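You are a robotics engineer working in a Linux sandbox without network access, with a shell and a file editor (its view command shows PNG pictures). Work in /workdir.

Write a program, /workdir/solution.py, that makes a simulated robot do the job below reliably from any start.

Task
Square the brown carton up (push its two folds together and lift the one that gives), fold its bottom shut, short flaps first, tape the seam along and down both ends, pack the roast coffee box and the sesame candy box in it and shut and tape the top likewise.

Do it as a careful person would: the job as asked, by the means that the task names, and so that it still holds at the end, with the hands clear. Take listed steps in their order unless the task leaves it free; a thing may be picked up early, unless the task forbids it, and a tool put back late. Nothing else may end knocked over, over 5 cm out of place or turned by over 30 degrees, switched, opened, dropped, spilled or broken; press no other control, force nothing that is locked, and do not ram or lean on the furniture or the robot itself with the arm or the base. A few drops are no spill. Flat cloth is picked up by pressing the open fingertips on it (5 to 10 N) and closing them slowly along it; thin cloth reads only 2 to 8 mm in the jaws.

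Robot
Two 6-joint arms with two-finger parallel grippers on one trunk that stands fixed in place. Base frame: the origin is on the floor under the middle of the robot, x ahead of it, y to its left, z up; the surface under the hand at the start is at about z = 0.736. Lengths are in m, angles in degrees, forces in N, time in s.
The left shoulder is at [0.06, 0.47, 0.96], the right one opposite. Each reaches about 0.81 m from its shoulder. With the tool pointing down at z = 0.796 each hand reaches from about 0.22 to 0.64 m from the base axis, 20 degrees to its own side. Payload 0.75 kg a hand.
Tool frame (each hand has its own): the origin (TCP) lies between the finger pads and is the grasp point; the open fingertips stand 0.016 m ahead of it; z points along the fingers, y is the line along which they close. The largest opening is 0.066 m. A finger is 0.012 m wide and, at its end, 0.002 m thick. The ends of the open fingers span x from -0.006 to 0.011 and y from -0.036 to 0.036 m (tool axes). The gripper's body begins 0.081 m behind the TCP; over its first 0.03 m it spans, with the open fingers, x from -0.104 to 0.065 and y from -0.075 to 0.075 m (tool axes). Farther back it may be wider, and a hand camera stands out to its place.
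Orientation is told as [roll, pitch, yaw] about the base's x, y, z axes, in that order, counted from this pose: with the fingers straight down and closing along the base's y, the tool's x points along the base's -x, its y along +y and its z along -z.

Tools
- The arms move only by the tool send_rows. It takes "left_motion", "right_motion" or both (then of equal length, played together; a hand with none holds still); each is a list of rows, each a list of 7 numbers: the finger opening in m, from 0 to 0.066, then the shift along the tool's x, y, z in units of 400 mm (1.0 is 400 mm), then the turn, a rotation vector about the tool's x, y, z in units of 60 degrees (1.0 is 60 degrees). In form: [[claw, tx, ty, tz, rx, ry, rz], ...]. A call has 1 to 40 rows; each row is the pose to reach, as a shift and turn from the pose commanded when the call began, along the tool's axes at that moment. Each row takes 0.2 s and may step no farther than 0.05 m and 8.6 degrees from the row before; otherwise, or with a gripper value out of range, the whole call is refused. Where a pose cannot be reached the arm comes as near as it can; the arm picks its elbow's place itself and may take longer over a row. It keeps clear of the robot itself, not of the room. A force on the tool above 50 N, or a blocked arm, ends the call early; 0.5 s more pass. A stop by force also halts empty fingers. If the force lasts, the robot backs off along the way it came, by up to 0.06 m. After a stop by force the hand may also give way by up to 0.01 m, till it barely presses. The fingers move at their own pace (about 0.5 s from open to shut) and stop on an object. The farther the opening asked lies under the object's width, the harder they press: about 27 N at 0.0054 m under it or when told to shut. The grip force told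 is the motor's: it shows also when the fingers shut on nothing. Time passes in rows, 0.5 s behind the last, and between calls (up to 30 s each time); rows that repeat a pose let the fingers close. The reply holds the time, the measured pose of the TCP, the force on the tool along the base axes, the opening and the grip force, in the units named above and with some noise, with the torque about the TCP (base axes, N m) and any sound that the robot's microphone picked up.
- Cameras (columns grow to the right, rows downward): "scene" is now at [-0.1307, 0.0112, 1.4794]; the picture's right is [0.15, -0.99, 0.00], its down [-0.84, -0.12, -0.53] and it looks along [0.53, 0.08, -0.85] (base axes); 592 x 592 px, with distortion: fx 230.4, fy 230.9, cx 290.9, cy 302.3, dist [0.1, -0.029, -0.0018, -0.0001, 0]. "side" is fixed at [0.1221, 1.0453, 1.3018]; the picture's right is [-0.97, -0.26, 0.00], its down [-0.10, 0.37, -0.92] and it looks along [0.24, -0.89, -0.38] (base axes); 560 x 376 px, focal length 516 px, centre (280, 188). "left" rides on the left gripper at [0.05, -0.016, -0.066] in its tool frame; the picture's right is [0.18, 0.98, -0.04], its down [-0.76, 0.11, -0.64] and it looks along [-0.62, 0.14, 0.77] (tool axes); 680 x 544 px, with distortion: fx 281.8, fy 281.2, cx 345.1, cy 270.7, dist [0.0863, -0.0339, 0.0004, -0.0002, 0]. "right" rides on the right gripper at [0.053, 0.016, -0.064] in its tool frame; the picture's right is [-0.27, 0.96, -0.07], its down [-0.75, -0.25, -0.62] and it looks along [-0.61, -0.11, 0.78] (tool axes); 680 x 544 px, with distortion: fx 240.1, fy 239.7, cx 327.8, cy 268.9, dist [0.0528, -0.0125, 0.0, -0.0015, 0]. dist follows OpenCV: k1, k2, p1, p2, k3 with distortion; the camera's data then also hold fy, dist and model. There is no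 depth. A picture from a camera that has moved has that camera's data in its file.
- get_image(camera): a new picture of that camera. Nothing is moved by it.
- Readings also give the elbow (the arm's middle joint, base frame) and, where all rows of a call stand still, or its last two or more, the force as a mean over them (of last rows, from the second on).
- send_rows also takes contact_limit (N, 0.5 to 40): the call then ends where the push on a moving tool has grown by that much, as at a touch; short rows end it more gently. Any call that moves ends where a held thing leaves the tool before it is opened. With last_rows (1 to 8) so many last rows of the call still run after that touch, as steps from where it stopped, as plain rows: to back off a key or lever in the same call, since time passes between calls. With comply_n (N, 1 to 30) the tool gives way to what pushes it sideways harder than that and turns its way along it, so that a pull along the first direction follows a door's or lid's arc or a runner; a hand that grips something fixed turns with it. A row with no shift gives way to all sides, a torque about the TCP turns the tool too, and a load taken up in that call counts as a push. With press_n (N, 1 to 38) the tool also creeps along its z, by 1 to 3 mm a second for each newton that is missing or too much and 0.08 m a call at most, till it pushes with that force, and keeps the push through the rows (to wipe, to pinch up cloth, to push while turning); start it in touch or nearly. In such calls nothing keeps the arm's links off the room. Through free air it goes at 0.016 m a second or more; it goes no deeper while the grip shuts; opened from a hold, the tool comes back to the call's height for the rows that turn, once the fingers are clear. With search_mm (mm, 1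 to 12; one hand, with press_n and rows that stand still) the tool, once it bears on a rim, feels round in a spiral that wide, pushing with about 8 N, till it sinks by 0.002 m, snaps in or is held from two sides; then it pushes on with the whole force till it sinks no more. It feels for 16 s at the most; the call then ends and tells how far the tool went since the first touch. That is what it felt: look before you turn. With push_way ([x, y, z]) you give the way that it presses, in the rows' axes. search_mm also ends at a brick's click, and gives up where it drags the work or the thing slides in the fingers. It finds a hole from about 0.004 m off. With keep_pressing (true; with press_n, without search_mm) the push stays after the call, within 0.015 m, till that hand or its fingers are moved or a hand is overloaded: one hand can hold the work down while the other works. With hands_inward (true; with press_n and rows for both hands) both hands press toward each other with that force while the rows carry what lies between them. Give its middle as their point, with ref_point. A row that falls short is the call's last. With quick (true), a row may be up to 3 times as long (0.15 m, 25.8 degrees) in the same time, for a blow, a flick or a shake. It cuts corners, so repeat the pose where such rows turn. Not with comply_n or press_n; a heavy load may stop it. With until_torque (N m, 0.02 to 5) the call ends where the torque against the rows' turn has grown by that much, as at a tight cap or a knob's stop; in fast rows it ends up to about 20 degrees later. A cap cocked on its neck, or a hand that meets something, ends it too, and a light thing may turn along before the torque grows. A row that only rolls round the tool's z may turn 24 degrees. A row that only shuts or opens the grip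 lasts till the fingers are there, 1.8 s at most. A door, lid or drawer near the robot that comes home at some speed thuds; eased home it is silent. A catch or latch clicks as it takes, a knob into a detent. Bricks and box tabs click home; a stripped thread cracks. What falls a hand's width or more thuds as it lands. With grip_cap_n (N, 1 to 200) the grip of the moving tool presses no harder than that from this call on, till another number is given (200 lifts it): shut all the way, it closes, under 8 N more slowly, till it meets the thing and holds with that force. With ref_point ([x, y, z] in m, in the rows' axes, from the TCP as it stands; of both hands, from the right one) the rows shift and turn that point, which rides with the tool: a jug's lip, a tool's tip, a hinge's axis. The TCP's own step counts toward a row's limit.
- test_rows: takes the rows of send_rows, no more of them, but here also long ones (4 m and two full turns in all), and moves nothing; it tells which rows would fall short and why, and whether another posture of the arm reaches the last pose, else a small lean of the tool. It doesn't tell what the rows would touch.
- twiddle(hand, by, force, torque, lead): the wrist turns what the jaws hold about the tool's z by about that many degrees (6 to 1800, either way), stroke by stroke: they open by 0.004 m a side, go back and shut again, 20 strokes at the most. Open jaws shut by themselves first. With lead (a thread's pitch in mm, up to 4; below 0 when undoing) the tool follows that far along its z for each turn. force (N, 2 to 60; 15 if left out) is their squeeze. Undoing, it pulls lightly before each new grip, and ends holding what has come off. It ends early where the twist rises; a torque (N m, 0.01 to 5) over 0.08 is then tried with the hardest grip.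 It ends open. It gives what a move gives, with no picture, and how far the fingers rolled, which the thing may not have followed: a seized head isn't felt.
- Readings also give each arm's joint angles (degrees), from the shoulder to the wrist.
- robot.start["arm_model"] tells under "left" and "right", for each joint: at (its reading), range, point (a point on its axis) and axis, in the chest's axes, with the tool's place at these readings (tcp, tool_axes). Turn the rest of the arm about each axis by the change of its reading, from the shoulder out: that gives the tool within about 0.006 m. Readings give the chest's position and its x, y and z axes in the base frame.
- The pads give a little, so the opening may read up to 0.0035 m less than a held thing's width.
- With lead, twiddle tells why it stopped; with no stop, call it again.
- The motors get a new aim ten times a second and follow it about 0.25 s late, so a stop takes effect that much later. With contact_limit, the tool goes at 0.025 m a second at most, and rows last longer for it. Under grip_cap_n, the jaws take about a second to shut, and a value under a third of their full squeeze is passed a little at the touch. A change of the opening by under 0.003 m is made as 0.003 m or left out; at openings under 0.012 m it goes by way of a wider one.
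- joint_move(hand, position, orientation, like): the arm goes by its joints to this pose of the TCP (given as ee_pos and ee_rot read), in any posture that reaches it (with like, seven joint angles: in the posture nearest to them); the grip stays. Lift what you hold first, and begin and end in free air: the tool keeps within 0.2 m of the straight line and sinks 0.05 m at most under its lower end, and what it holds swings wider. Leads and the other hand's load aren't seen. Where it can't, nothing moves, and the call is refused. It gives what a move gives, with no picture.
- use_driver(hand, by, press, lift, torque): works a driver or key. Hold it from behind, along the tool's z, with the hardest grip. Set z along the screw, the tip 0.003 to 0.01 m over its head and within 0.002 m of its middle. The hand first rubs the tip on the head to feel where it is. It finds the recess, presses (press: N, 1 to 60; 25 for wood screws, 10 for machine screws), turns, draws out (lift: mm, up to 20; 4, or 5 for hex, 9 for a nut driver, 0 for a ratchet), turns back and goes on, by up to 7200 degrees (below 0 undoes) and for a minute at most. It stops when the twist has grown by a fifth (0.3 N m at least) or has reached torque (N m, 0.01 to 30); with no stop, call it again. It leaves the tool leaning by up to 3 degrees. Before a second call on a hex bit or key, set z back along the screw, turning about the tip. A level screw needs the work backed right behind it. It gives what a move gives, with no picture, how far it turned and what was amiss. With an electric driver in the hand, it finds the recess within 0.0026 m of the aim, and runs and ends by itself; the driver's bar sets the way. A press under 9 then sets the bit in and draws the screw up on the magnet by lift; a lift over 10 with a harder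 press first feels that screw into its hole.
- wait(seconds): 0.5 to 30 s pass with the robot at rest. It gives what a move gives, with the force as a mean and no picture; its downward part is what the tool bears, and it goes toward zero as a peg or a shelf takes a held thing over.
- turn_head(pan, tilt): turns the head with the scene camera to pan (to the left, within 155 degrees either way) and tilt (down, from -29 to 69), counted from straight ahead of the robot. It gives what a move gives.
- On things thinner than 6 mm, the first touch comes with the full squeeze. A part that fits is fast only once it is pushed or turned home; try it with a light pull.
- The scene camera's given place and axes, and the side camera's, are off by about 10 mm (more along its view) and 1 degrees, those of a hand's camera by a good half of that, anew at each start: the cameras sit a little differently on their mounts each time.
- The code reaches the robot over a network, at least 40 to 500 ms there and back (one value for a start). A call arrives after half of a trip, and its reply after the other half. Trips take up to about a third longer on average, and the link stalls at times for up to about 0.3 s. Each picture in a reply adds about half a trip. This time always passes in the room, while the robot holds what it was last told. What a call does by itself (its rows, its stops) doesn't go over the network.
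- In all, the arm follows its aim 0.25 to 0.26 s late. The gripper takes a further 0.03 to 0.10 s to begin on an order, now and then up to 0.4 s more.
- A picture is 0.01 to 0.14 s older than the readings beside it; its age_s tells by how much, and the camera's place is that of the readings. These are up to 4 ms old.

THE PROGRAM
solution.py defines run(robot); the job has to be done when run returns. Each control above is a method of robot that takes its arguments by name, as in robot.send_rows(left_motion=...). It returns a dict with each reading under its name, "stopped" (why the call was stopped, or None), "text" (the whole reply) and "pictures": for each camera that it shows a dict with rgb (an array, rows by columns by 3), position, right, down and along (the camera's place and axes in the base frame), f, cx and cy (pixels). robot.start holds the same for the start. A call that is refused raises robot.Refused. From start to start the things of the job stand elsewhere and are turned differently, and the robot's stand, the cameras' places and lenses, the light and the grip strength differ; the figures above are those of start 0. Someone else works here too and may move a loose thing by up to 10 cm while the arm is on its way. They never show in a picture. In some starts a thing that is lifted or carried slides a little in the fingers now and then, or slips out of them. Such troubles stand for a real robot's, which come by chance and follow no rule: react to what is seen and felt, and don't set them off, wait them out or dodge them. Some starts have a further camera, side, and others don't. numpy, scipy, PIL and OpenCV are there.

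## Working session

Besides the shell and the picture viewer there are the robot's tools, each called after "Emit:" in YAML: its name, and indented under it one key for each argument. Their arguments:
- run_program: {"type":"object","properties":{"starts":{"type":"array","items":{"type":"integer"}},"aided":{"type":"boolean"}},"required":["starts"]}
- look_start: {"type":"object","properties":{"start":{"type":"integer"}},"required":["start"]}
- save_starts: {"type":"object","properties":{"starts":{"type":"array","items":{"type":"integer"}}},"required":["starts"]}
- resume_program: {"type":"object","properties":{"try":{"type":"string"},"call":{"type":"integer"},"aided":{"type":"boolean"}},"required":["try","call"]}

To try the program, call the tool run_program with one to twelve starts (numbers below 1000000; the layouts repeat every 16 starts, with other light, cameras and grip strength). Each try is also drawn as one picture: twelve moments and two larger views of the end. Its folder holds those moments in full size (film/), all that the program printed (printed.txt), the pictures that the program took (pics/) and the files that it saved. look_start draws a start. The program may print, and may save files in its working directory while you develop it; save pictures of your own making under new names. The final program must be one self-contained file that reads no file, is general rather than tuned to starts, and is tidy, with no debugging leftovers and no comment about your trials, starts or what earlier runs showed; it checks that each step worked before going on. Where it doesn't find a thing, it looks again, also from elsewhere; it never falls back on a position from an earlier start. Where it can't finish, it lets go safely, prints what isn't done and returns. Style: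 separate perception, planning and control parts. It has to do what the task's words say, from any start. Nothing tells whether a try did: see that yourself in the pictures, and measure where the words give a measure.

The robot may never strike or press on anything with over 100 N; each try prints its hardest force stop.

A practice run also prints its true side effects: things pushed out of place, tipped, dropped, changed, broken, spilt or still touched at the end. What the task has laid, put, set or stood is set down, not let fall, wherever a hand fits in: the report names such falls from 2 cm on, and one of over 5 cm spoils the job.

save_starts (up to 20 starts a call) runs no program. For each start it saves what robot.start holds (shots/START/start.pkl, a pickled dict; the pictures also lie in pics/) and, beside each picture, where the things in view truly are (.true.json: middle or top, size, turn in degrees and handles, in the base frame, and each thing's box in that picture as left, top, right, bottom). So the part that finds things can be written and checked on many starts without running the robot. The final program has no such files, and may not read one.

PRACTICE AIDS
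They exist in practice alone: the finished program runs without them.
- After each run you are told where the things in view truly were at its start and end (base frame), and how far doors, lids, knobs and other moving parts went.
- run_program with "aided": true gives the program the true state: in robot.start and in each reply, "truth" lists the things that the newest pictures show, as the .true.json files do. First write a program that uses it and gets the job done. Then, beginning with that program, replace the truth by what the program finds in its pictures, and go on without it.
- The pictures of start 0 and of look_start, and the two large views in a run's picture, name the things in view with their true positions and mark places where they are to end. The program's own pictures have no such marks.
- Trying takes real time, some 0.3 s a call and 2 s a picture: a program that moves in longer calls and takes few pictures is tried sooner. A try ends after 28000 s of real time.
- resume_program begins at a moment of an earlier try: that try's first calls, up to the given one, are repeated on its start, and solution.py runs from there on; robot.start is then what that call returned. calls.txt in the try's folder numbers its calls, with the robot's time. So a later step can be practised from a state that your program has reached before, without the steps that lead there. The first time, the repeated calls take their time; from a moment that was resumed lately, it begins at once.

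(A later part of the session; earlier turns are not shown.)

```bash
cd /workdir && sed -n 1,460p src/h_job.py
```

```text
# ----------------------------------------------------------------------------
# The job
# ----------------------------------------------------------------------------

SHUT = (90, 90, 90, 90)
GENTLE_SQUEEZE, FULL_SQUEEZE = 11, 200
TRIES = 3

LYING_SPREAD = (0.02, 0.02, 0, 0, 0, 5, 6, 0, 0, 0, 0)
HANGING_SPREAD = (0.02, 0.02, 0.01, 10, 10, 10, 10, 0, 0, 0, 0)
STANDING_SPREAD = (0.025, 0.025, 0, 0, 0, 10, 8, 3, 3, 3, 3)
OPEN_SPREAD = (0.025, 0.025, 0, 0, 0, 8, 1.5, 3, 3, 8, 6)
SHUT_SPREAD = (0.025, 0.025, 0, 0, 0, 8, 1.5, 0, 0, 0, 0)


def require(condition, complaint):
    if not condition:
        raise Failure(complaint)


def close_to(a, b, distance, angle):
    return norm((a - b)[:3, 3]) < distance and norm(rotation_between(a, b)) < angle


class Workshop:
    """What is known of the bench and the things on it, and how the arms get about among them."""

    def __init__(self, robot):
        self.rig = Rig(robot)
        self.sight = Sight(self.rig)
        self.left, self.right = self.rig.arms
        self.room = Room(BENCH_HEIGHT, *np.ones(Plan.GRID.shape))
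        self.flat = self.carton = self.gun = None
        self.boxes = {}

    def things(self, *but):
        """The bulk of the things that lie on the bench, without the named ones."""
        bulks = {name: box.shape() for name, box in self.boxes.items()}
        if self.gun is not None:
            bulks["tape gun"] = gun_bulk(self.gun)
        if self.carton or self.flat is not None:
            bulks["carton"] = self.carton.shape() if self.carton else flat_bulk(self.flat)
        return [solid for name, bulk in bulks.items() if name not in but for solid in bulk]

    def views_of(self, name, *arms):
        return [view.without(self.things(name)) for view in self.sight.look(*arms)]

    def glances(self, name, arms):
        """Views in which to seek a thing: as the arms stand, then with the idle ones out of the way, then from their hands."""
        views = self.views_of(name, *arms)
        yield views
        if arms:
            yield views[1:]
            return
        idle = [arm for arm in self.rig.arms if not arm.holds and not arm.push.any()]
        self.park(*idle)
        yield self.views_of(name)
        for arm in idle:
            for share in (0.75, 0):
                for q in self.viewpoints(arm, np.array([0.42, share * arm.model.shoulder[1], self.room.bench]), 0.33, 1):
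                    self.swing(arm, q)
                    yield self.views_of(name, arm)[1:]
            self.park(arm)

    def viewpoints(self, arm, target, nearest, count):
        cuboids = self.things()
        return viewpoints(arm.model, target, (nearest, 0.38), lambda q: self.room.clearances(arm.spheres(q), cuboids).min() > 0.06, count)

    def seek(self, name, find, arms):
        for found in map(find, self.glances(name, arms)):
            if found is not None:
                return found
        raise Failure(f"the {name} is not to be seen")

    def see_flat(self, *arms):
        self.flat = self.seek("carton", lambda views: find_flat_carton(views, self.room.bench, last=self.flat), arms)
        self.carton = None
        return self.flat

    def see_carton(self, guess, spread, *arms, resting=True):
        carton = find_carton(self.views_of("carton", *arms), guess, spread, self.room.bench if resting else None)
        require(carton, "the carton does not look as it should")
        self.flat, self.carton = None, carton
        return carton

    def see_box(self, name, *arms):
        self.boxes[name] = self.seek(name, lambda views: find_box(views, self.room, name), arms)
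        return self.boxes[name]

    def see_gun(self, *arms):
        self.gun = self.seek("tape gun", lambda views: find_gun(views, self.room.bench, self.gun), arms)
        return self.gun

    def map_room(self, view, bench):
        self.room = Room(bench, *survey_bench(view, bench, self.things()))

    def survey(self, view, bench):
        """Finds the bench's extent, and what shows of the gun and the boxes, in a view in which the flat carton is known."""
        self.boxes, self.gun = {}, find_gun([view.without(flat_shape(self.flat))], bench)
        self.map_room(view, bench)
        for name in 2 * list(BOX_SIZES):
            box = find_box([view.without(self.things(name))], self.room, name)
            if box:
                self.boxes[name] = box
        self.map_room(view, bench)

    def swing(self, arm, goal, grip=None):
        """Takes an arm to these joint angles, round whatever is in the way and never turning its load over."""
        arm.ease()
        other = self.rig.other(arm)
        cuboids, others = self.things(), other.spheres(other.q)
        least = min(0.02, elbow_room(arm.model, arm.aim_q), elbow_room(arm.model, goal)) - 0.005

        def allowed(q):
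            return arm.model.tool(q)[2, :3] @ arm.cargo.top > -0.3 and elbow_room(arm.model, q) > least

        def clearances(spheres):
            return self.room.clearances(spheres, cuboids, others)

        for _ in range(TRIES):
            route = Router(arm.spheres, clearances, allowed, arm.aim_q, goal).route()
            require(route, f"the {arm.name} arm finds no way")
            with suppress(FellShort):
                return self.rig.swing(arm, route, grip)
        raise Failure(f"the {arm.name} arm does not follow its way")

    def travel(self, arm, *poses, grip=None):
        """Takes a hand to the first pose, in a posture from which it can go on through the others."""
        path = best_path(arm.model, list(poses), arm.aim_q)
        require(path, f"the {arm.name} hand cannot reach {poses[-1][:3, 3].round(2)}")
        self.swing(arm, path[0], grip)

    def park(self, *arms):
        for arm in arms:
            self.swing(arm, PARKED)


class Job(Workshop):
    """The steps of the job. Each one looks first, and checks what it has done."""

    def __init__(self, robot):
        super().__init__(robot)
        self.places = self.gun_home = self.gun_grip = self.held_box = None
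        self.gun_way_back, self.astray, self.filled = np.eye(4), list(BOX_SIZES), -np.inf

    # Getting ready

    def calibrate(self):
        """Looks at the flat carton from many sides, to learn where the cameras and the fingers truly are."""
        for arm in self.rig.arms:
            self.rig.swing(arm, [PARKED], OPEN)
        for pan, tilt in ((0, 55), (15, 48), (-15, 62)):
            self.rig.call("turn_head", pan=pan, tilt=tilt)
            self.rig.wait(0.5)
            shots = [self.sight.shot()]
            scene = shots[0][2]
            self.flat = before = find_flat_carton([scene], BENCH_HEIGHT, 0.015)
            if before is not None:
                break
        else:
            raise Failure("the flat carton is not to be seen")
        self.survey(scene, before[2, 3])
        target = flat_middle(before)[:3, 3]
        for arm in self.rig.arms:
            for q in telling_views(arm.model, self.viewpoints(arm, target, 0.22, 90), target, 8):
                self.swing(arm, q)
                self.rig.wait(0.5)
                shots.append(self.sight.shot(arm))
            self.park(arm)
        require(close_to(before, self.see_flat(), 0.003, 1), "the carton was moved while it was measured")
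        calibration = Calibration({arm.name: arm.told for arm in self.rig.arms}, scene.camera, before)
        require(np.percentile(calibration.solve(shots), 25) > 0.5, "the cameras do not agree")
        self.sight.scene_camera, self.flat = calibration.scene, placed(calibration.base)
        for arm in self.rig.arms:
            arm.model = calibration.arms[arm.name]

    def choose_places(self):
        view = self.sight.look()[0]
        self.survey(view, self.flat[2, 3])
        self.see_gun()
        for name in BOX_SIZES.keys() - self.boxes.keys():
            self.see_box(name)
        self.map_room(view, self.room.bench)
        self.park(self.left, self.right)
        self.places = Places(self.room, self.right.model, self.gun)

    def make_room(self):
        """Sets the next box down beside the work place, ready for packing; the handiest one comes first."""
        name = max(self.astray, key=lambda name: max((grasp[0] for grasp in self.grasps(self.left, name, SHIFTING_GRIPS)), default=-99))
        self.set_aside(name)
        self.astray.remove(name)

    # Boxes

    def grasps(self, arm, name, grips):
        cuboids = self.things(name)
        return box_grasps(arm.model, self.boxes[name], lambda spheres: self.room.clearances(spheres, cuboids), grips)

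    def take_box(self, arm, name, grips):
        for _ in range(3):
            grasps = self.grasps(arm, name, grips)
            require(grasps, f"the {arm.name} hand cannot take the {name}")
            _, expected, grip = grasps[0]
            self.travel(arm, backed(expected.base @ grip, 0.1), expected.base @ grip, grip=OPEN)
            box = self.see_box(name, arm)
            box = replace(box, base=box.base @ turn_z(180 * (box.base[:3, 0] @ expected.base[:3, 0] < 0)))
            if close_to(box.base, expected.base, 0.015, 12):
                break
        else:
            raise Failure(f"the {name} does not stay in its place")
        grip = raised(grip, box.size[2] - expected.size[2])
        tool = box.base @ grip
        self.rig.steer(arm.to(backed(tool, 0.04)), most=2, speed=0.08)
        self.rig.reach_down(arm, tool)
        self.rig.move(arm.to(grip=0), hold=5, grip_cap_n=GENTLE_SQUEEZE)
        require(abs(arm.gap + 0.002 - box.size[1]) < 0.009, f"the fingers missed the {name}")
        self.held_box = self.boxes.pop(name), grip
        arm.cargo = Cargo(filling_spheres(box.shape(), tool), tool[2, :3], 5000 * box.size.prod())
        self.rig.hoist(arm, 0.04)

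    def release_box(self, arm):
        self.held_box, arm.cargo = None, arm.NOTHING
        self.rig.move(arm.to())
        self.rig.move(arm.to(grip=min(OPEN, arm.gap + 0.014)), hold=2)
        self.rig.move(arm.to(), grip_cap_n=FULL_SQUEEZE)

    def put_box(self, arm, places):
        box, grip = self.held_box

        def reachable(base):
            path = best_path(arm.model, [raised(base @ grip, 0.06), base @ grip], PARKED)
            return path and all(min(elbow_room(arm.model, q), *self.room.clearances(arm_spheres(arm.model.links(q), OPEN))) > 0.005
                                for q in path)

        base = next(filter(reachable, places), None)
        require(base is not None, f"there is no room for the {box.name}")
        self.travel(arm, raised(base @ grip, 0.04), base @ grip)
        self.rig.steer(arm.to(raised(base @ grip, 0.012), raised(base @ grip, -0.001)), most=3)
        self.release_box(arm)
        self.boxes[box.name] = replace(box, base=base)
        self.rig.move(arm.to(raised(arm.aim, 0.06), grip=OPEN))

    def set_aside(self, name):
        box = self.see_box(name)
        if not self.grasps(self.left, name, SHIFTING_GRIPS):
            self.park(self.left)
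            self.take_box(self.right, name, SHIFTING_GRIPS)
            self.put_box(self.right, relay_places(self.room, self.left.model, box, self.things()))
            self.park(self.right)
        self.take_box(self.left, name, SHIFTING_GRIPS)
        self.put_box(self.left, parking_places(self.room, self.left.model, self.places, box, self.things()))

    # Squaring the carton up

    def span(self):
        return norm(apply(self.left.pose, TIP * Z) - apply(self.right.pose, TIP * Z))

    def slide_flat(self, goal, offset):
        """Takes the flat carton between the fingertips and brings it toward a goal, close over the bench."""
        rig, start = self.rig, self.flat
        problem = {arm: arm.model for arm in rig.arms}, self.room, self.things("carton"), start, goal
        plan = sliding_plan(*problem) or pushing_plan(*problem)
        require(plan, "the hands do not get at the flat carton's edges")

        def at(stage, out, height, force=0):
            return [arm.to(raised(at_edge(edges[stage], *stance, out), height + offset), push=-force * edges[stage][:3, 1])
                    for arm, (edges, stance) in plan.items()]

        def clamped():
            return self.span() > norm(apply(self.left.aim - self.right.aim, TIP * Z)) - 0.009

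        for arm, (edges, stance) in plan.items():
            tools = [at_edge(edge, *stance, 0.008) for edge in edges]
            self.travel(arm, raised(tools[0], 0.07), *tools, grip=0)
        if not close_to(self.see_flat(), start, 0.005, 2):
            return
        for out, height in ((0.012, 0.025), (0.009, 0.008), (0.006, 0)):
            rig.steer(*at(0, out, height), most=2)
        rig.move(*at(0, -0.002, 0), speed=0.02)
        if len(plan) == 1:
            rig.move(*at(-1, 0, 0.001), speed=0.02, contact_limit=30)
            return rig.move(*at(-1, 0.012, 0.05))
        rig.move(*at(0, 0, 0, 7))
        for stage in range(4):
            rig.move(*at(stage, 0, 0.011, 7), speed=0.05)
            if not clamped():
                break
        rig.move(*at(stage, 0, 0.005, 7))
        rig.move(*at(stage, 0.015, 0.005), speed=0.04)
        rig.move(*at(stage, 0.015, 0.055))

    def lay_out(self):
        """Brings the flat carton to where both hands reach its folds."""
        goal = self.places.opening
        for offset in (0, 0, -0.001, 0, 0.001, -0.002, 0):
            if close_to(flat_middle(self.see_flat()), flat_middle(goal), 0.016, 5):
                return
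            self.slide_flat(goal, offset)
        raise Failure("the flat carton does not follow the fingers")

    def squeeze_folds(self, offset):
        """Pushes the two folds together and lifts the right one. It only gives if the fingertip is level with its hinge."""
        rig, left, right, base = self.rig, self.left, self.right, self.flat
        self.travel(left, at_left_fold(base, 0.02, 0.06), at_left_fold(base), grip=OPEN)
        self.travel(right, raised(at_right_fold(base, 2, 0.02), 0.055), at_right_fold(base, 2),
                    at_right_fold(base, 95, lean=45), grip=OPEN)
        if not close_to(self.see_flat(left, right), base, 0.015, 4):
            return False
        base, along = self.flat, self.flat[:3, 0]

        def at(out, height, force=0, corner=2):
            return (left.to(raised(at_left_fold(base, out), height), push=force * along),
                    right.to(raised(at_right_fold(base, corner, out), height + offset), push=-force * along))

        rig.move(left.to(grip=0), right.to(grip=0))
        for out, height in ((0.014, 0.02), (0.009, 0.006), (0.005, 0)):
            rig.steer(*at(out, height), most=1.5)
        rig.move(*at(-0.002, 0), speed=0.02)
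        rig.move(*at(0, 0, 7))
        rig.move(at(0, 0.015, 7)[1], speed=0.03)
        flat_span = self.span()
        for force in range(7, 26, 3):
            rig.move(*at(0, 0, force, 24), speed=0.04)
            require(self.span() > flat_span - 0.035, "the fingers slipped off a fold")
            if self.span() < flat_span - 0.006:
                return True
        rig.move(*at(0, 0.003, 7), speed=0.04)
        rig.move(*at(0.015, 0.003), speed=0.04)
        rig.move(*at(0.02, 0.05))
        return False

    def open_up(self):
        """Opens the carton until it lies square on a long wall; the right hand stays on it."""
        rig, left, right = self.rig, self.left, self.right
        for offset in (0.002, 0.004, 0, 0.003, 0.001):
            self.lay_out()
            if self.squeeze_folds(offset):
                break
        else:
            raise Failure("the carton did not give")
        base, along = self.flat, self.flat[:3, 0]
        rig.move(left.to(at_left_fold(base, 0, 0.004), push=6 * along), right.to(at_right_fold(base, 40), push=-6 * along), speed=0.04)
        upward = [at_right_fold(base, corner, lean=45) for corner in (50, 60, 70, 80, 88, 95)]
        rig.move(left.to(push=along), right.to(*upward, push=-along), speed=0.06)
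        rig.move(right.to(push=-10 * Z - 2 * along))
        rig.move(left.to(at_left_fold(base, 0.04, 0.006), at_left_fold(base, 0.08, 0.1, 55), push=0))
        require(self.see_carton(Carton.lying(base, 93), LYING_SPREAD).corner > 75, "the carton fell flat again")

    def stand_up(self):
        """Takes the lying carton by a short bottom flap and stands it on its top flaps."""
        rig, left, right, carton = self.rig, self.left, self.right, self.carton
        hold = pinching(carton, -1, 38, 0.018, 0.107)
        goal = Carton(raised(self.places.squaring, HALF_TUBE) @ turn_z(-10), 55)
        first, last = carton.end_wall(-1), goal.end_wall(-1)

        def tool(share, lift):
            middle = first[:3, 3] + share * (last - first)[:3, 3]
            middle[2] = self.room.bench + lift + SIDE * cos(90 * share) + HALF_TUBE * sin(90 * share)
            turn = heading(first) + share * wrap(heading(last) - heading(first))
            return shift(*middle) @ turn_z(turn) @ turn_x(90 - 90 * share) @ inverse(first) @ hold

        way = [tool(share, 0.03) for share in (0.05, 0.25, 0.5, 0.75, 1)]
        self.travel(left, backed(hold, 0.055), hold, *way, grip=0.045)
        rig.steer(left.to(backed(hold, 0.04), hold), most=2, speed=0.08)
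        self.pinch(left)
        rig.move(right.to(push=0))
        outward = carton.middle[:3, 0]
        rig.move(right.to(shift(*0.04 * outward + 0.01 * Z) @ right.aim, shift(*0.13 * outward + 0.1 * Z) @ right.aim), speed=0.08)
        self.park(right)
        rig.move(left.to(*way), speed=0.08)
        guess = Carton(raised(last, 0.03) @ inverse(Carton(np.eye(4), 66).end_wall(-1)), 66)
        hanging = self.see_carton(guess, HANGING_SPREAD, resting=False)
        goal = replace(goal, corner=hanging.corner)
        down = goal.middle @ inverse(hanging.middle) @ left.pose
        rig.move(left.to(raised(down, 0.02)), speed=0.06)
        rig.move(left.to(down), speed=0.03)
        rig.move(left.to(grip=0.035), hold=2)
        rig.move(left.to(raised(down, 0.06)))
        self.see_carton(goal, STANDING_SPREAD)

    def pinch(self, *arms):
        for arm in arms:
            arm.ease()
        self.rig.move(*(arm.to(grip=0) for arm in arms), hold=2)
        require(all(arm.holds and arm.gap < 2 * CARD for arm in arms), "the fingers missed a flap")

    def take_flaps(self, spread, ways):
        """Pinches flaps; ways gives, for each arm, the hold and the poses after it as a function of the carton."""
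        for _ in range(3):
            expected = self.carton
            for arm, way in ways.items():
                self.travel(arm, backed(way(expected)[0], 0.065), *way(expected), grip=0.045)
            carton = self.see_carton(expected, spread, *ways)
            holds = {arm: way(carton)[0] for arm, way in ways.items()}
            if all(close_to(hold, ways[arm](expected)[0], 0.025, 15) for arm, hold in holds.items()):
                self.rig.steer(*(arm.to(backed(hold, 0.045), hold) for arm, hold in holds.items()), most=2, speed=0.08)
                return self.pinch(*ways)
        raise Failure("the carton does not stay in its place")

    def square_up(self):
        """Bends the corners past square until they no longer spring back; the left hand keeps its hold."""
        rig, left, right = self.rig, self.left, self.right
        holds = {left: lambda carton: pinching(carton, -1, 6), right: lambda carton: pinching(carton, 1, -25)}

        def carry(*stages):
            cartons = [Carton(raised(self.places.squaring, HALF_TUBE + lift) @ turn_z(turn), corner) for turn, corner, lift in stages]
            rig.move(*(arm.to(*map(hold, cartons)) for arm, hold in holds.items()), speed=0.08)
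            return cartons[-1]

        for corner in (148, 160, 168):
            self.take_flaps(STANDING_SPREAD, {left: lambda carton: [holds[left](carton)],
                                              right: lambda carton: [holds[right](carton)]})
            carry((-35, 100, 0.004), (-60, 125, 0.004), (-70, corner, 0.004))
            rig.wait(15)
            goal = carry((-60, 125, 0.004), (-35, 100, 0.004), (0, 90, 0.004), (0, 90, 0))
            rig.move(left.to(grip=0.04), right.to(grip=0.04), hold=2)
            rig.move(left.to(backed(left.aim, 0.07)), right.to(backed(right.aim, 0.075)))
            if abs(self.see_carton(goal, STANDING_SPREAD).corner - 90) < 5:
                return
        raise Failure("the carton does not stay square")

    # Folding

    def splay(self, place):
        """Brings the carton to a place by its long flaps, and bends them outward so that a hand gets in."""
        rig, left, right = self.rig, self.left, self.right
        goal = Carton(place, upper=(*self.carton.upper[:2], -47, -12), lower=self.carton.lower).resting(self.room.bench)

        def way(side, angle):
            return lambda carton: [by_edge(carton.rim, side, carton.upper[2 + (side > 0)]), by_edge(goal.rim, side, angle)]

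        def bend(*angles):
            rig.move(left.to(*(by_edge(goal.rim, 1, angle / 3) for angle in angles)),
                     right.to(*(by_edge(goal.rim, -1, angle) for angle in angles)), speed=0.08)

        self.take_flaps(OPEN_SPREAD, {left: way(1, -15), right: way(-1, -47)})
        if self.carton.upper[2] > -42:
            bend(-45, -65, -84)
            rig.wait(10)
            bend(-65)
        bend(-47)
        rig.move(left.to(grip=0.03), right.to(grip=0.03), hold=2)
        rig.move(left.to(backed(left.aim, 0.07)), right.to(backed(right.aim, 0.08)))
        require(self.see_carton(goal, OPEN_SPREAD).upper[2] < -33, "the long flap does not stay aside")

    def fold_short_flaps(self):
        """Ends with the open right hand holding both of them down."""
        rig, left, right = self.rig, self.left, self.right
        self.take_flaps(OPEN_SPREAD, {right: lambda carton: [pinching(carton, 1, -25, 0)]})
        rig.move(right.to(push=-10 * Z))
        rim = self.carton.rim
        self.travel(left, raised(on_near_flap(rim, -25, 0.06), 0.05), on_near_flap(rim, 99, 0.044), grip=0.052)
        rig.move(left.to(on_near_flap(rim, -12, 0.055)))
        rig.steer(left.to(*(on_near_flap(rim, angle, 0.055 - angle / 9000) for angle in (10, 30, 50, 70, 86, 99))), again=1)
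        left.ease(keep_force=True)
        rig.move(right.to(push=0))
        rig.move(right.to(grip=0.02), hold=1)
        rig.move(right.to(on_far_flap(rim, -10, 0.055), grip=OPEN), speed=0.05)
```

```bash
cd /workdir && sed -n 460,865p src/h_job.py
```

```text
        rig.move(right.to(on_far_flap(rim, -10, 0.055), grip=OPEN), speed=0.05)
        rig.steer(right.to(*(on_far_flap(rim, angle, 0.055 - angle / 12000) for angle in (10, 30, 50, 70, 90, 100))), left.to())
        rig.steer(right.to(on_far_flap(rim, 98, 0.075), on_short_flaps(rim)), left.to(), speed=0.04, again=1)
        left.ease()
        rig.move(left.to(grip=0.06))
        rig.move(left.to(raised(left.aim, 0.05), leaning(rim, (-0.13, 0.05, 0.13), -26, 10), push=0), speed=0.08)
        rig.steer(right.to(), most=16, again=2)
        self.carton = replace(self.carton, upper=(96, 96, *self.carton.upper[2:]))

    def fold_long_flaps(self):
        """Ends with the open left hand astride the seam, holding both of them down."""
        rig, left, right = self.rig, self.left, self.right

        def way(carton):
            return [by_corner(carton.rim, angle) for angle in np.linspace(carton.upper[3], 58, 6)]

        self.take_flaps(OPEN_SPREAD, {left: way})
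        rim = self.carton.rim
        rig.move(left.to(*way(self.carton)))
        for angle, lag, gap in ((63, 15, 0.014), (70, 38, 0.024), (80, 65, 0.03), (90, 102, 0.03), (91, 114, 0.03)):
            rig.steer(left.to(by_corner(rim, angle, lag, gap), grip=gap), most=6)
        left.ease()
        rig.move(left.to(push=-8 * Z))
        right.ease()
        rig.move(right.to(raised(right.aim, 0.04), shift(*-0.04 * rim[:3, 1]) @ backed(raised(right.aim, 0.04), 0.08), grip=0.04), speed=0.08)
        rig.move(left.to(on_left_flap(rim, 0), grip=0), speed=0.04)
        rig.move(left.to(push=-28 * Z))
        self.carton = replace(self.carton, upper=(90, 90, self.carton.upper[2], 90))
        rim = self.see_carton(self.carton, OPEN_SPREAD).rim
        require(apply(inverse(rim) @ left.pose, TIP * Z)[1] > 0.008, "the left hand slid off its flap")
        sweep = [on_right_flap(rim, angle) for angle in (-45, -15, 5, 25, 45, 62, 78)] + [on_right_flap(rim, 90, 0.05)]
        self.travel(right, on_right_flap(rim, -65, 0.095), *sweep, grip=0)
        rig.steer(right.to(*sweep), most=7)
        right.ease()
        rig.move(right.to(push=-15 * Z))
        rig.move(left.to(push=-3 * Z))
        for share in np.linspace(0, 1, 5):
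            rig.move(left.to(blend(on_left_flap(rim, 0.012), astride_seam(rim, 0.012), share), grip=share * OPEN), speed=0.05)
        rig.steer(left.to(astride_seam(rim, 0), push=-8 * Z), most=3)
        rig.move(left.to(push=-28 * Z), right.to(push=0))
        rig.move(right.to(backed(right.aim, 0.12)))
        self.park(right)
        self.see_carton(replace(self.carton, upper=SHUT), SHUT_SPREAD)

    def fold(self):
        self.splay(self.places.sealing)
        self.fold_short_flaps()
        self.fold_long_flaps()

    # Taping

    def grip_gun(self, grip):
        """Shuts the right hand on the handle of the lying gun, unless that turns out to have been moved."""
        rig, right, expected = self.rig, self.right, self.gun
        self.travel(right, raised(expected @ grip, 0.1), expected @ grip, grip=OPEN)
        if not close_to(self.see_gun(right), expected, 0.015, 8):
            return False
        tool = self.gun @ grip
        rig.steer(right.to(raised(tool, 0.055), grip=0.05), most=2, speed=0.08)
        rig.reach_down(right, tool)
        rig.move(right.to(grip=0), hold=4)
        require(0.016 < right.gap < 0.028, "the fingers missed the tape gun")
        return True

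    def release_gun(self, base):
        rig, right = self.rig, self.right
        self.gun, self.gun_grip, right.cargo = base, None, right.NOTHING
        right.ease()
        rig.move(right.to(), hold=1)
        rig.move(right.to(grip=0.05), hold=2)
        rig.move(right.to(raised(right.aim, 0.08)))

    def drag_gun(self, goal):
        """Draws a gun whose handle is out of reach toward a goal, with the fingertips pressed on its hub."""
        rig, right, way = self.rig, self.right, (goal - self.gun)[:3, 3]
        above, down = (on_gun(right.model, self.gun, height) for height in (0.04, 0))
        stroke = shift(*way * min(1, 0.1 / (norm(way) + 1e-9)))
        self.travel(right, above, down, stroke @ down, grip=0)
        rig.steer(right.to(above, down), most=2)
        rig.move(right.to(push=-14 * Z))
        rig.steer(right.to(stroke @ down), speed=0.04, again=1)
        right.ease()
        rig.move(right.to(right.pose, push=0))
        rig.move(right.to(raised(right.aim, 0.08)))
        self.gun = stroke @ self.gun

    def slide_gun(self, goal):
        """Slides the lying gun toward a goal, and tells by what change of its pose that would be undone."""
        right, start, others = self.right, self.gun, self.things("tape gun")
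        stroke = gun_stroke(right.model, lambda spheres: self.room.clearances(spheres, others), start, goal)
        if stroke is None:
            self.drag_gun(goal)
            return inverse(self.gun) @ start
        grip, end = stroke
        if not self.grip_gun(grip):
            return np.eye(4)
        self.rig.steer(right.to(raised(end, 0.001) @ grip), most=4, again=1)
        self.release_gun(end)
        return inverse(end) @ start

    def lift_gun(self):
        """Picks the gun up; where it lies awkwardly for the grip that it is worked with, it is slid a little first."""
        self.see_gun()
        for _ in range(5):
            place = next(gun_places(self.right.model, self.gun, GUN_GRIP, 7), None)
            require(place is not None, "the tape gun is out of reach")
            if not close_to(place, self.gun, 0.001, 1):
                place = next(gun_places(self.right.model, self.gun, GUN_GRIP, 15), place)
                self.gun_way_back = self.slide_gun(place) @ self.gun_way_back
            elif self.grip_gun(GUN_GRIP):
                self.gun_home, self.gun = self.gun, None
                self.hold_gun(GUN_GRIP)
                self.rig.move(self.right.to(raised(self.right.aim, 0.06)), speed=0.04)
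                return self.hold_gun(about_hold(turn_y(-4)) @ GUN_GRIP)
        raise Failure("the tape gun does not stay in its place")

    def bring_gun(self):
        """Brings the gun upright to the carton's far end."""
        rim = self.see_carton(self.carton, SHUT_SPREAD).rim
        way = (rolling(rim @ shift(y=-0.13), 0.14, 0.02, 0), rolling(rim, 0.14, -TAIL, 0),
               rolling(rim, 0, 0, 0), rolling(rim, -0.126, -TAIL, 58))
        self.travel(self.right, *(gun @ self.gun_grip for gun in way))
        self.see_held_gun()

    def hold_gun(self, grip):
        self.gun_grip = grip
        self.right.cargo = Cargo(filling_spheres(gun_bulk(np.eye(4)), grip), grip[2, :3], GUN_WEIGHT,
                                 apply(inverse(grip), GUN_MIDDLE), apply(inverse(grip), ROLLER))

    def see_held_gun(self):
        base = find_held_gun(self.sight.look(self.right), self.right.pose @ inverse(self.gun_grip))
        require(base is not None, "the tape gun does not sit in the hand")
        self.hold_gun(inverse(base) @ self.right.pose)

    def return_gun(self):
        right, places = self.right, (self.gun_home @ about_hold(turn_z(turn)) for turn in (0, 5, -5, 10, -10))
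        tools = ([raised(place @ self.gun_grip, height) for height in (0.05, 0.015, 0)] for place in places)
        way = next((way for way in tools if best_path(right.model, way, PARKED)), None)
        require(way, "the tape gun's place is out of reach")
        self.travel(right, *way)
        self.rig.steer(right.to(*way[1:]), most=3, speed=0.04)
        self.release_gun(way[-1] @ inverse(self.gun_grip))
        self.gun_home = None

    def restore_gun(self):
        """Sees to it that the gun lies where it is due: it is laid down there or, if it lies elsewhere, slid there."""
        if self.gun_grip is not None:
            self.return_gun()
        for _ in range(7):
            if self.gun_home is None or close_to(self.see_gun(), self.gun_home, 0.018, 8):
                self.gun_home = None
                return
            self.slide_gun(self.gun_home)
            self.park(self.right)
        raise Failure("the tape gun is not back in its place")

    def lay_strip(self):
        """Lays one strip up the far end, along the seam and down the near end, and cuts it."""
        rig, left, right, rim = self.rig, self.left, self.right, self.carton.rim
        far, wall = rim[:3, 0], END + ROLLER_RADIUS

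        def tool(along, height, tilt=0):
            return rolling(rim, along, height, tilt) @ self.gun_grip

        def roll(along, height, tilt, push):
            rig.move(right.to(tool(along, height, tilt), push=push), speed=0.035)

        def roller():
            return apply(inverse(rim) @ right.pose, right.cargo.nose)

        rig.steer(right.to(shift(*-0.08 * rim[:3, 1]) @ tool(0.145, -0.02), tool(0.14, -TAIL)), most=2, speed=0.08)
        rig.listen()
        roll(wall, -TAIL, 0, 0)
        for force in (6, 8, 10):
            roll(wall, -TAIL, 0, -force * far)
            if "rip" in rig.listen():
                break
        else:
            raise Failure("the tape does not take")
        right.ease()
        roll(wall, -0.012, 6, -force * far)
        on_wall = roller()[0]
        for height in np.arange(-0.004, 0.03, 0.003):
            roll(wall - 0.004, height, 6, -force * far)
            if roller()[0] < on_wall - 0.009:
                break
        roll(0.108, height, 6, -5 * far)
        require(roller()[0] < on_wall - 0.012, "the roller is caught at the carton's edge")
        roll(0.095, ROLLER_RADIUS, 6, -4 * far - 4 * Z)
        roll(0.06, ROLLER_RADIUS, 5, -2 * far - 8 * Z)
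        roll(0.02, ROLLER_RADIUS, 5, -2 * far - 12 * Z)
        require("rip" in rig.listen(), "the tape does not unwind")
        rig.move(left.to(push=0))
        rig.move(left.to(raised(left.aim, 0.03)))
        rig.move(left.to(shift(*0.07 * rim[:3, 1]) @ left.aim, beside_seam(rim, 0.025), grip=0))
        rig.move(left.to(beside_seam(rim, 0.005)), speed=0.06)
        rig.move(left.to(push=-25 * Z))
        for along, tilt in ((-0.03, 25), (-0.08, 45), (-0.105, 58)):
            roll(along, ROLLER_RADIUS, tilt, -6 * Z)
        on_top = roller()[2]
        for along in np.arange(-0.111, -0.14, -0.003):
            roll(along, 0, 58, -6 * Z)
            if roller()[2] < on_top - 0.015:
                break
        roll(-wall, -0.02, 58, 4.5 * far)
        give = np.clip(wall + roller()[0], 0, 0.008)
        roll(give - wall, -0.032, 58, 6 * far)
        rig.listen()
        for tilt in (45, 40, 35, 30):
            roll(give - wall, -0.035, tilt, 4 * far)
            if "snap" in rig.listen():
                break
        else:
            raise Failure("the tape was not cut")
        rig.move(right.to(tool(-0.15, 0.01 - TAIL, tilt), shift(*-0.04 * rim[:3, 1]) @ tool(-0.16, 0.04, tilt), push=0), speed=0.05)
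        rig.move(left.to(push=0))
        rig.move(left.to(backed(left.aim, 0.1)))

    def hold_seam(self):
        """Sets the left hand astride the seam again."""
        self.let_go(self.left)
        rim = self.see_carton(self.carton, SHUT_SPREAD).rim
        self.travel(self.left, astride_seam(rim, 0.07), astride_seam(rim, 0), grip=OPEN)
        self.rig.steer(self.left.to(astride_seam(rim, 0), push=-8 * Z), most=3)
        self.rig.move(self.left.to(push=-28 * Z))

    def tape(self):
        if not close_to(self.left.aim, astride_seam(self.carton.rim, 0), 0.03, 15):
            self.hold_seam()
        if self.gun_grip is None:
            self.restore_gun()
            self.lift_gun()
        self.bring_gun()
        self.lay_strip()
        self.attempt(self.restore_gun)
        self.check_seal()

    def check_seal(self):
        """Looks at the seam and the near end from the head, and at the far end from the right hand."""
        right, rim = self.right, self.see_carton(self.carton, SHUT_SPREAD).rim
        seam = [(along, 0, CARD / 2) for along in np.linspace(-0.1, 0.1, 21)]
        near, far = ([(along, 0, -depth) for depth in np.linspace(0.008, 0.03, 6)] for along in (-END, END))
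        view = self.views_of("carton")[0]
        require(taped_share(view, rim, seam) > 0.9, "the seam is not taped all along")
        require(taped_share(view, rim, near) > 0.8, "the tape does not run down the near end")
        self.travel(right, facing(right.model, apply(rim, (0.24, -0.12, 0.1)), apply(rim, far[-1]), -Z), grip=OPEN)
        rim = self.see_carton(self.carton, SHUT_SPREAD, right).rim
        require(taped_share(self.sight.shot(right)[2], rim, far) > 0.8, "the tape does not run down the far end")
        self.park(right)

    # Packing

    def push_over_to_left(self):
        """Pushes the carton to where the left hand can lie level at its side."""
        rig, right, goal = self.rig, self.right, self.places.turning
        foot = raised(self.see_carton(self.carton, SHUT_SPREAD).middle, -HALF_TUBE)
        way = unit(foot[:3, 1] + goal[:3, 1]) * max(0.01, (goal - foot)[1, 3])
        goal = pose(foot[:3, 3] + way, goal[:3, :3])
        self.travel(right, clamping(foot, -1, 0, 0.12, 0.035), clamping(goal, -1, 0, 0.088), grip=OPEN)
        rig.move(right.to(clamping(foot, -1, 0, 0.088, 0.01), clamping(goal, -1, 0, 0.088)), speed=0.04)
        rig.move(right.to(clamping(goal, -1, 0, 0.088, 0.02)))
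        self.see_carton(replace(self.carton, middle=raised(goal, HALF_TUBE)), SHUT_SPREAD)

    def turn_over(self):
        rig, left, right, goal = self.rig, self.left, self.right, self.places.turned
        hands = ((left, 1), (right, -1))
        stages = ((0, 0.115), (20, 0.15), (45, 0.162), (90, 0.155), (135, 0.162), (160, 0.15), (180, 0.11))

        def way(side):
            return [clamping(foot, side, *stage) for stage in stages] + [clamping(goal, side, 180, 0.105)]

        self.push_over_to_left()
        foot = raised(self.carton.middle, -HALF_TUBE)
        for arm, side in hands:
            self.travel(arm, clamping(foot, side, 0, 0.12, 0.035), *way(side), grip=0.05 * (side > 0))
        require(close_to(raised(self.see_carton(self.carton, SHUT_SPREAD).middle, -HALF_TUBE), foot, 0.015, 6), "the carton was moved")
        foot = raised(self.carton.middle, -HALF_TUBE)
        rig.steer(*(arm.to(clamping(foot, side, 0, 0.092, 0.012)) for arm, side in hands), most=2)
        rig.move(*(arm.to(clamping(foot, side, 0, 0.092)) for arm, side in hands), speed=0.04)
        rig.move(*(arm.to(push=-10 * side * foot[:3, 1]) for arm, side in hands))
        rig.move(*(arm.to(*way(side)[:-1]) for arm, side in hands), speed=0.08)
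        rig.move(*(arm.to(way(side)[-1], clamping(goal, side, 180, 0.086), push=-10 * side * goal[:3, 1]) for arm, side in hands), speed=0.03)
        rig.move(left.to(push=0), right.to(push=0))
        rig.move(*(arm.to(clamping(goal, side, 180, 0.09, 0.02), clamping(goal, side, 180, 0.15, 0.04)) for arm, side in hands), speed=0.06)
        self.see_carton(Carton(goal, lower=90), OPEN_SPREAD)

    def pack(self, name):
        """Sets a box crosswise in the carton, beyond what is in it; far from the middle it leans, for the hand to fit in."""
        rig, left = self.rig, self.left
        if name not in self.boxes and self.is_packed(name):
            return
        self.see_box(name)
        if not self.grasps(left, name, PACKING_GRIPS):
            self.set_aside(name)
        self.take_box(left, name, PACKING_GRIPS)
        box, grip = self.held_box
        along = np.clip(self.filled + 0.08, -0.065, 0.065)
        entry = np.clip(along, 0, 0.025)
        lean = 480 * (np.clip(along, -0.03, 0.03) - along)

        def tool(height, along=entry, lean=0):
            across = min(0.008, height / 8)
            height += 2 * CARD - HALF_SHUT + box.size[1] / 2 * abs(sin(lean))
            return self.carton.middle @ shift(along, across, height) @ turn_y(lean) @ turn_z(90) @ grip

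        self.travel(left, tool(0.2), tool(0.05), tool(0, along, lean))
        self.see_carton(self.carton, OPEN_SPREAD)
        try:
            rig.steer(left.to(*map(tool, (0.18, 0.13, 0.085, 0.05)), *(tool(height, along, lean) for height in (0.035, 0.012, 0))),
                      most=2, speed=0.07)
            require(abs(left.lag[2]) < 0.03, f"the {name} does not go in")
            self.release_box(left)
            base = left.pose @ inverse(grip)
        finally:
            rig.move(left.to(backed(left.aim, 0.035), tool(0.08), tool(0.19)), speed=0.08)
        self.filled = (inverse(self.see_carton(self.carton, OPEN_SPREAD).middle) @ base)[0, 3]
        require(self.is_packed(name), f"the {name} is not in the carton")

    def is_packed(self, name):
        """Looks into the carton from the left hand."""
        left, middle = self.left, self.carton.middle
        self.travel(left, facing(left.model, apply(middle, (0.05, 0.04, 0.28)), middle[:3, 3], -middle[:3, 1]), grip=OPEN)
        return box_share(self.sight.look(left)[1], self.carton, name) > 0.01

    # Keeping order

    def tidy_up(self):
        """Slides the gun back by as much as it had to be slid before, and takes the hands away."""
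        if not close_to(self.gun_way_back, np.eye(4), 0.001, 1):
            self.gun_home, self.gun_way_back = self.gun @ self.gun_way_back, np.eye(4)
        self.park(self.left, self.right)
        self.restore_gun()

    def clear_hand(self, arm):
        """Sets down what the hand still holds, or else draws it back from what it touches."""
        arm.ease()
        self.rig.move(arm.to(arm.pose, push=0))
        if arm.holds and arm.cargo.weight:
            self.rig.move(arm.to(raised(arm.aim, 0.03)), speed=0.05)
            if self.held_box is None:
                return self.return_gun()
            box = self.held_box[0]
            return self.put_box(arm, [box.base, *parking_places(self.room, self.left.model, self.places, box, self.things())])
        if arm.cargo.weight:
            self.held_box, self.gun_grip, arm.cargo = None, None, arm.NOTHING
        if arm.holds:
            self.rig.move(arm.to(grip=min(OPEN, arm.gap + 0.025)), hold=2)
        self.rig.move(arm.to(backed(arm.aim, 0.07)), speed=0.06, grip_cap_n=FULL_SQUEEZE)

    def let_go(self, *arms):
        for arm in arms:
            for _ in range(TRIES):
                with suppress(Failure):
                    self.clear_hand(arm)
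                if not arm.cargo.weight:
                    break
        for arm in arms:
            with suppress(Failure):
                self.park(arm)

    def attempt(self, step, *arguments):
        """Does a step; where it fails, the hands let go and begin it anew. Flaps that wait for their tape stay held."""
        for left in range(TRIES, 0, -1):
            try:
                return step(*arguments)
            except Failure as failure:
                if left == 1:
                    raise
                print(f"Trying again, because {failure}")
                self.let_go(*([self.right] if step == self.tape else self.rig.arms))
                require(self.held_box is None, "a box could not be set down")

    def steps(self):
        """What has to be done, in its order, with the step that does it and that step's arguments."""
        return {"find the carton": [self.calibrate],
                "find the other things": [self.choose_places],
                "set one box ready": [self.make_room],
                "set the other box ready": [self.make_room],
                "open the carton": [self.open_up],
                "stand it up": [self.stand_up],
                "square it": [self.square_up],
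                "fold the bottom shut": [self.fold],
                "tape the bottom": [self.tape],
                "turn the carton over": [self.turn_over],
                "spread its top flaps": [lambda: self.splay(self.places.packing)],
                "pack the roast coffee box": [self.pack, "roast coffee box"],
                "pack the sesame candy box": [self.pack, "sesame candy box"],
                "fold the top shut": [self.fold],
                "tape the top": [self.tape],
                "put the tape gun back": [self.tidy_up]}


def run(robot):
    job = Job(robot)
    undone = job.steps()
    try:
        for what, step in job.steps().items():
            job.attempt(*step)
            del undone[what]
    except Exception as trouble:
        print(f"Giving up, because {trouble}. Not done: {'; '.join(undone)}.")
        job.let_go(*job.rig.arms)
    else:
        print("The carton is packed, shut and taped.")
```

```bash
cd /workdir && cat src/g_control.py
```

```text
# ----------------------------------------------------------------------------
# Control: the soft joints are led ahead by what their load and friction take
# ----------------------------------------------------------------------------

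@dataclass
class Move:
    arm: "Arm"
    poses: list
    grip: float
    push: np.ndarray


@dataclass
class Cargo:
    """What a hand carries, in its tool frame: its bulk, its upper side, its weight, and where it presses."""

    spheres: np.ndarray
    top: tuple = (0, 0, 0)
    weight: float = 0.0
    middle: tuple = (0, 0, 0)
    nose: tuple = (0, 0, 0)


class Arm:
    """What an arm reads, where it is meant to be, and what it has been told so as to get there."""

    GIVE = np.array([0.9, 0.3, 0.3, 1.1, 0.5, 4.0])
    SAG = np.array([0.75, 0.165, 0.2, 0.8, 0.35, 2.5])
    FRICTION = np.array([0.25, 0.06, 0.28, 0.15, 0.1, 0.37])
    LOAD_FRICTION = np.array([0.1, 0.107, 0.11, 0.15, 0.05, 0.0])
    NOTHING = Cargo(np.zeros((0, 4)))
    EMPTY_GAP = 0.0012

    def __init__(self, name, start):
        self.name = name
        self.told = self.model = Kinematics(name, start)
        self.cargo = self.NOTHING
        self.read(start)
        self.grip = min(self.gap, OPEN)
        self.stay()

    def read(self, reply):
        self.q = np.delete(reply[self.name + "_joint angles"], 2)
        self.gap = reply[self.name + "_finger_gap"]

    def stopped(self):
        """After a stop the robot orders about what holds the arm where it is; later rows count from there."""
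        order = self.q - self.SAG * self.told.weight_torques(self.q)
        self.sent, self.adrift = self.told.tool(order), True
        return order

    def stay(self):
        self.aim_q, self.order_q = self.q, self.stopped()
        self.push, self.bias, self.way = np.zeros(3), np.zeros(6), np.zeros(6)

    @property
    def pose(self):
        return self.model.tool(self.q)

    @property
    def aim(self):
        return self.model.tool(self.aim_q)

    @property
    def lag(self):
        return (self.aim - self.pose)[:3, 3]

    @property
    def holds(self):
        return self.grip == 0 and self.gap > self.EMPTY_GAP

    def spheres(self, q):
        links = self.model.links(q)
        carried = np.c_[apply(links[4], self.cargo.spheres[:, :3]), self.cargo.spheres[:, 3]]
        return np.r_[arm_spheres(links, self.grip), carried]

    def to(self, *poses, grip=None, push=None):
        """A move through these poses; the opening and the force to push with stay unless given."""
        return Move(self, list(poses) or [self.aim], self.grip if grip is None else grip,
                    self.push if push is None else push * np.ones(3))

    def lead(self, q, push):
        """Sets the joint angles to order so that the arm comes to rest at q, pushing."""
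        jacobian = self.told.jacobian(q)
        self.way = np.clip(self.way + (q - self.aim_q + self.SAG * ((push - self.push) @ jacobian[:3])) / 0.15, -1, 1)
        axes, weight = self.told.tool(q)[:3, :3], -self.cargo.weight * Z
        wrench = np.r_[weight - push, np.cross(axes @ self.cargo.middle, weight) - np.cross(axes @ self.cargo.nose, push)]
        load = self.told.weight_torques(q) + wrench @ jacobian
        self.aim_q, self.push = q, push
        self.order_q = q - self.SAG * load + (self.FRICTION + self.LOAD_FRICTION * abs(load)) * self.way + self.bias

    def force_of(self, bias):
        return np.linalg.lstsq(self.told.jacobian(self.q)[:3].T, bias / self.GIVE, rcond=None)[0]

    def insist(self, most):
        """Leads further by what the joints fell short, up to so many newtons."""
        bias = self.bias + 0.8 * (self.aim_q - self.q)
        self.bias = bias * min(1, most / (norm(self.force_of(bias)) + 1e-9))

    def ease(self, keep_force=False):
        self.push = self.push + keep_force * self.force_of(self.bias)
        self.bias = np.zeros(6)


class Rig:
    """Both arms and the cameras."""

    MOST_ROWS = 40

    def __init__(self, robot):
        self.robot = robot
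        self.left, self.right = self.arms = [Arm(name, robot.start) for name in HANDS]
        self.heard = ""

    def other(self, arm):
        return self.right if arm is self.left else self.left

    def call(self, name, **arguments):
        reply = getattr(self.robot, name)(**arguments)
        self.heard += " " + str(reply.get("heard") or "")
        if "left_ee_pos" in reply:
            for arm in self.arms:
                arm.read(reply)
        return reply

    def halt(self, reason, moving):
        """After a stop the arms that moved stay where they are, and the other one takes up its hold again."""
        for arm in self.arms:
            if arm in moving or arm.name + " hand" in reason:
                arm.stay()
        if self.send(self.resumed({})):
            for arm in self.arms:
                arm.stay()
        raise Stopped(reason)

    def listen(self):
        """What has been heard since the last time of asking."""
        heard, self.heard = self.heard, ""
        return heard

    def picture(self, camera):
        return self.call("get_image", camera=camera)["pictures"][camera]

    def wait(self, seconds):
        self.call("wait", seconds=seconds)

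    def anchor(self, arm):
        """Gives the arm its order anew as an absolute one, so that later rows count from a known pose."""
        tool = arm.told.tool(arm.order_q)
        with suppress(self.robot.Refused):
            reply = self.call("joint_move", hand=arm.name, position=tool[:3, 3].tolist(),
                              orientation=told_angles(tool).tolist(), like=np.insert(arm.order_q, 2, 0).tolist())
            arm.sent, arm.adrift = tool, False
            if reply["stopped"]:
                self.halt(reply["stopped"], [arm])

    def send(self, orders, **options):
        """Sends each arm its list of (pose, opening), and tells why the robot stopped, if it did."""
        motions = {}
        for arm, rows in orders.items():
            steps = [(inverse(arm.sent) @ tool, grip) for tool, grip in rows]
            motions[arm.name + "_motion"] = [
                np.r_[grip, step[:3, 3] / 0.4, rotation_between(np.eye(4), step) / 60].tolist() for step, grip in steps]
        try:
            reply = self.call("send_rows", **motions, **options)
        except self.robot.Refused as refusal:
            for arm in orders:
                arm.aim_q = arm.order_q = arm.q
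            raise Stopped(str(refusal)) from refusal
        for arm, rows in orders.items():
            arm.sent, arm.grip = rows[-1]
        if "out of reach" in reply["text"] and not reply["stopped"]:
            for arm in orders:
                arm.stay()
            raise FellShort("a pose was out of reach")
        return reply["stopped"]

    def perform(self, orders, **options):
        """Sends lists of any length. A stop because open or empty fingers came off something is passed over."""
        while any(orders.values()):
            holding = [arm for arm, rows in orders.items() if arm.holds and rows[-1][1] == 0]
            stop = self.send({arm: rows[:self.MOST_ROWS] for arm, rows in orders.items()}, **options)
            parted = re.search(r"row (\d+).*held thing left", stop or "")
            if not stop:
                orders = {arm: rows[self.MOST_ROWS:] for arm, rows in orders.items()}
            elif parted and all(self.other(arm).name + " hand" in stop for arm in holding):
                orders, options = self.resumed({arm: rows[int(parted[1]) - 1:] for arm, rows in orders.items()}), {}
            else:
                self.halt(stop, orders)

    def resumed(self, orders):
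        """What is left of stopped orders, with a lead-in from where both hands have come to rest."""
        orders = {arm: orders.get(arm) or [(arm.sent, arm.grip)] for arm in self.arms}
        for arm in self.arms:
            arm.stopped()
        count = max(steps_between(arm.sent, rows[0][0], 0.03, 6) for arm, rows in orders.items())
        return {arm: [(blend(arm.sent, rows[0][0], step / count), rows[0][1]) for step in range(1, count)]
                + padded(rows, max(map(len, orders.values()))) for arm, rows in orders.items()}

    def play(self, tracks, **options):
        """Leads each arm through its list of (joint angles, opening, push), all of one length."""
        orders = {arm: [] for arm in tracks}
        for points in zip(*tracks.values()):
            starts = [arm.order_q for arm in tracks]
            for arm, (q, _, push) in zip(tracks, points):
                arm.lead(q, push)
            count = max(rows_between(arm.told, start, arm.order_q) for arm, start in zip(tracks, starts))
            for arm, start, (_, grip, _) in zip(tracks, starts, points):
                orders[arm] += [(arm.told.tool(q), grip) for q in np.linspace(start, arm.order_q, count + 1)[1:]]
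        self.perform(orders, **options)

    def move(self, *moves, speed=0.1, turn=25, hold=0, **options):
        """Takes the hands together along straight lines; hold adds rows at the end, for the fingers."""
        legs = max(len(move.poses) for move in moves)
        ways = [padded([move.arm.aim] + move.poses, legs + 1) for move in moves]
        counts = [max(steps_between(way[leg], way[leg + 1], speed * ROW_TIME, turn * ROW_TIME) for way in ways)
                  for leg in range(legs)]
        ramp = max(1, *(int(norm(move.push - move.arm.push) / 3) for move in moves))
        tracks = {}
        for move, way in zip(moves, ways):
            arm = move.arm
            path = follow(arm.model, arm.aim_q, way, counts)
            if path is None:
                raise Failure(f"the {arm.name} hand cannot reach {way[-1][:3, 3].round(2)}")
            tracks[arm] = [(q, move.grip, arm.push + (move.push - arm.push) * min(1, row / ramp))
                           for row, q in enumerate(padded(path, max(len(path), ramp) + hold), 1)]
        self.play(tracks, **options)

    def steer(self, *moves, most=8, again=0, speed=0.05):
        """Like move, but makes up after each pose for what the hands were pushed aside."""
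        legs = max(len(move.poses) for move in moves) + again
        for leg in range(legs):
            self.move(*(replace(move, poses=[padded(move.poses, legs)[leg]]) for move in moves), speed=speed)
            for move in moves:
                move.arm.insist(most)

    def reach_down(self, arm, tool):
        """Takes open fingers round a thing, feeling whether they come down on it."""
        for short in (0.012, 0):
            self.move(arm.to(backed(tool, short)), speed=0.05, contact_limit=35)
            if norm(arm.lag) > 0.009:
                raise Stopped("the fingers came down on something")

    def hoist(self, arm, height):
        """Lifts a load; an arm that is stretched too far to bear it draws it nearer first."""
        homeward = shift(*0.03 * unit((arm.model.shoulder - arm.aim[:3, 3]) * (1, 1, 0)))
        self.move(arm.to(raised(arm.aim, 0.025)), speed=0.05)
        for _ in range(4):
            if arm.lag[2] > 0.009:
                self.move(arm.to(homeward @ arm.aim), speed=0.05)
        self.move(arm.to(raised(arm.aim, height - 0.025)), speed=0.05)

    def swing(self, arm, path, grip=None):
        """Takes one arm through a list of joint angles, with a pause at each so that it cuts no corner."""
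        self.play({arm: [(q, arm.grip if grip is None else grip, np.zeros(3)) for q in np.repeat(path, 2, axis=0)]})
        if arm.adrift:
            self.anchor(arm)


class Sight:
    """Takes pictures and turns them into views, with the cameras where the calibration puts them."""

    def __init__(self, rig):
        self.rig, self.scene_camera = rig, None
        self.whites = {name: [] for name in ("scene", *HANDS)}

    def shot(self, arm=None):
        name = arm.name if arm else "scene"
        picture = self.rig.picture(name)
        camera, q = told_camera(picture), None
        if arm:
            q = arm.told.nearest(camera @ inverse(arm.told.mount), arm.q)
            q = arm.q if q is None else q
            camera = arm.model.camera(q)
        elif self.scene_camera is not None:
            camera = self.scene_camera
        whites = self.whites[name]
        view = View(picture, camera, np.median(whites, axis=0) if len(whites) > 2 else None)
        whites.append(view.white)
        view.hide(np.vstack([arm_spheres(each.model.links(each.q), each.gap) for each in self.rig.arms]))
        return name, q, view

    def look(self, *arms):
        """Views from the head and from these hands."""
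        self.rig.wait(0.5)
        return [self.shot(arm)[2] for arm in (None, *arms)]
```

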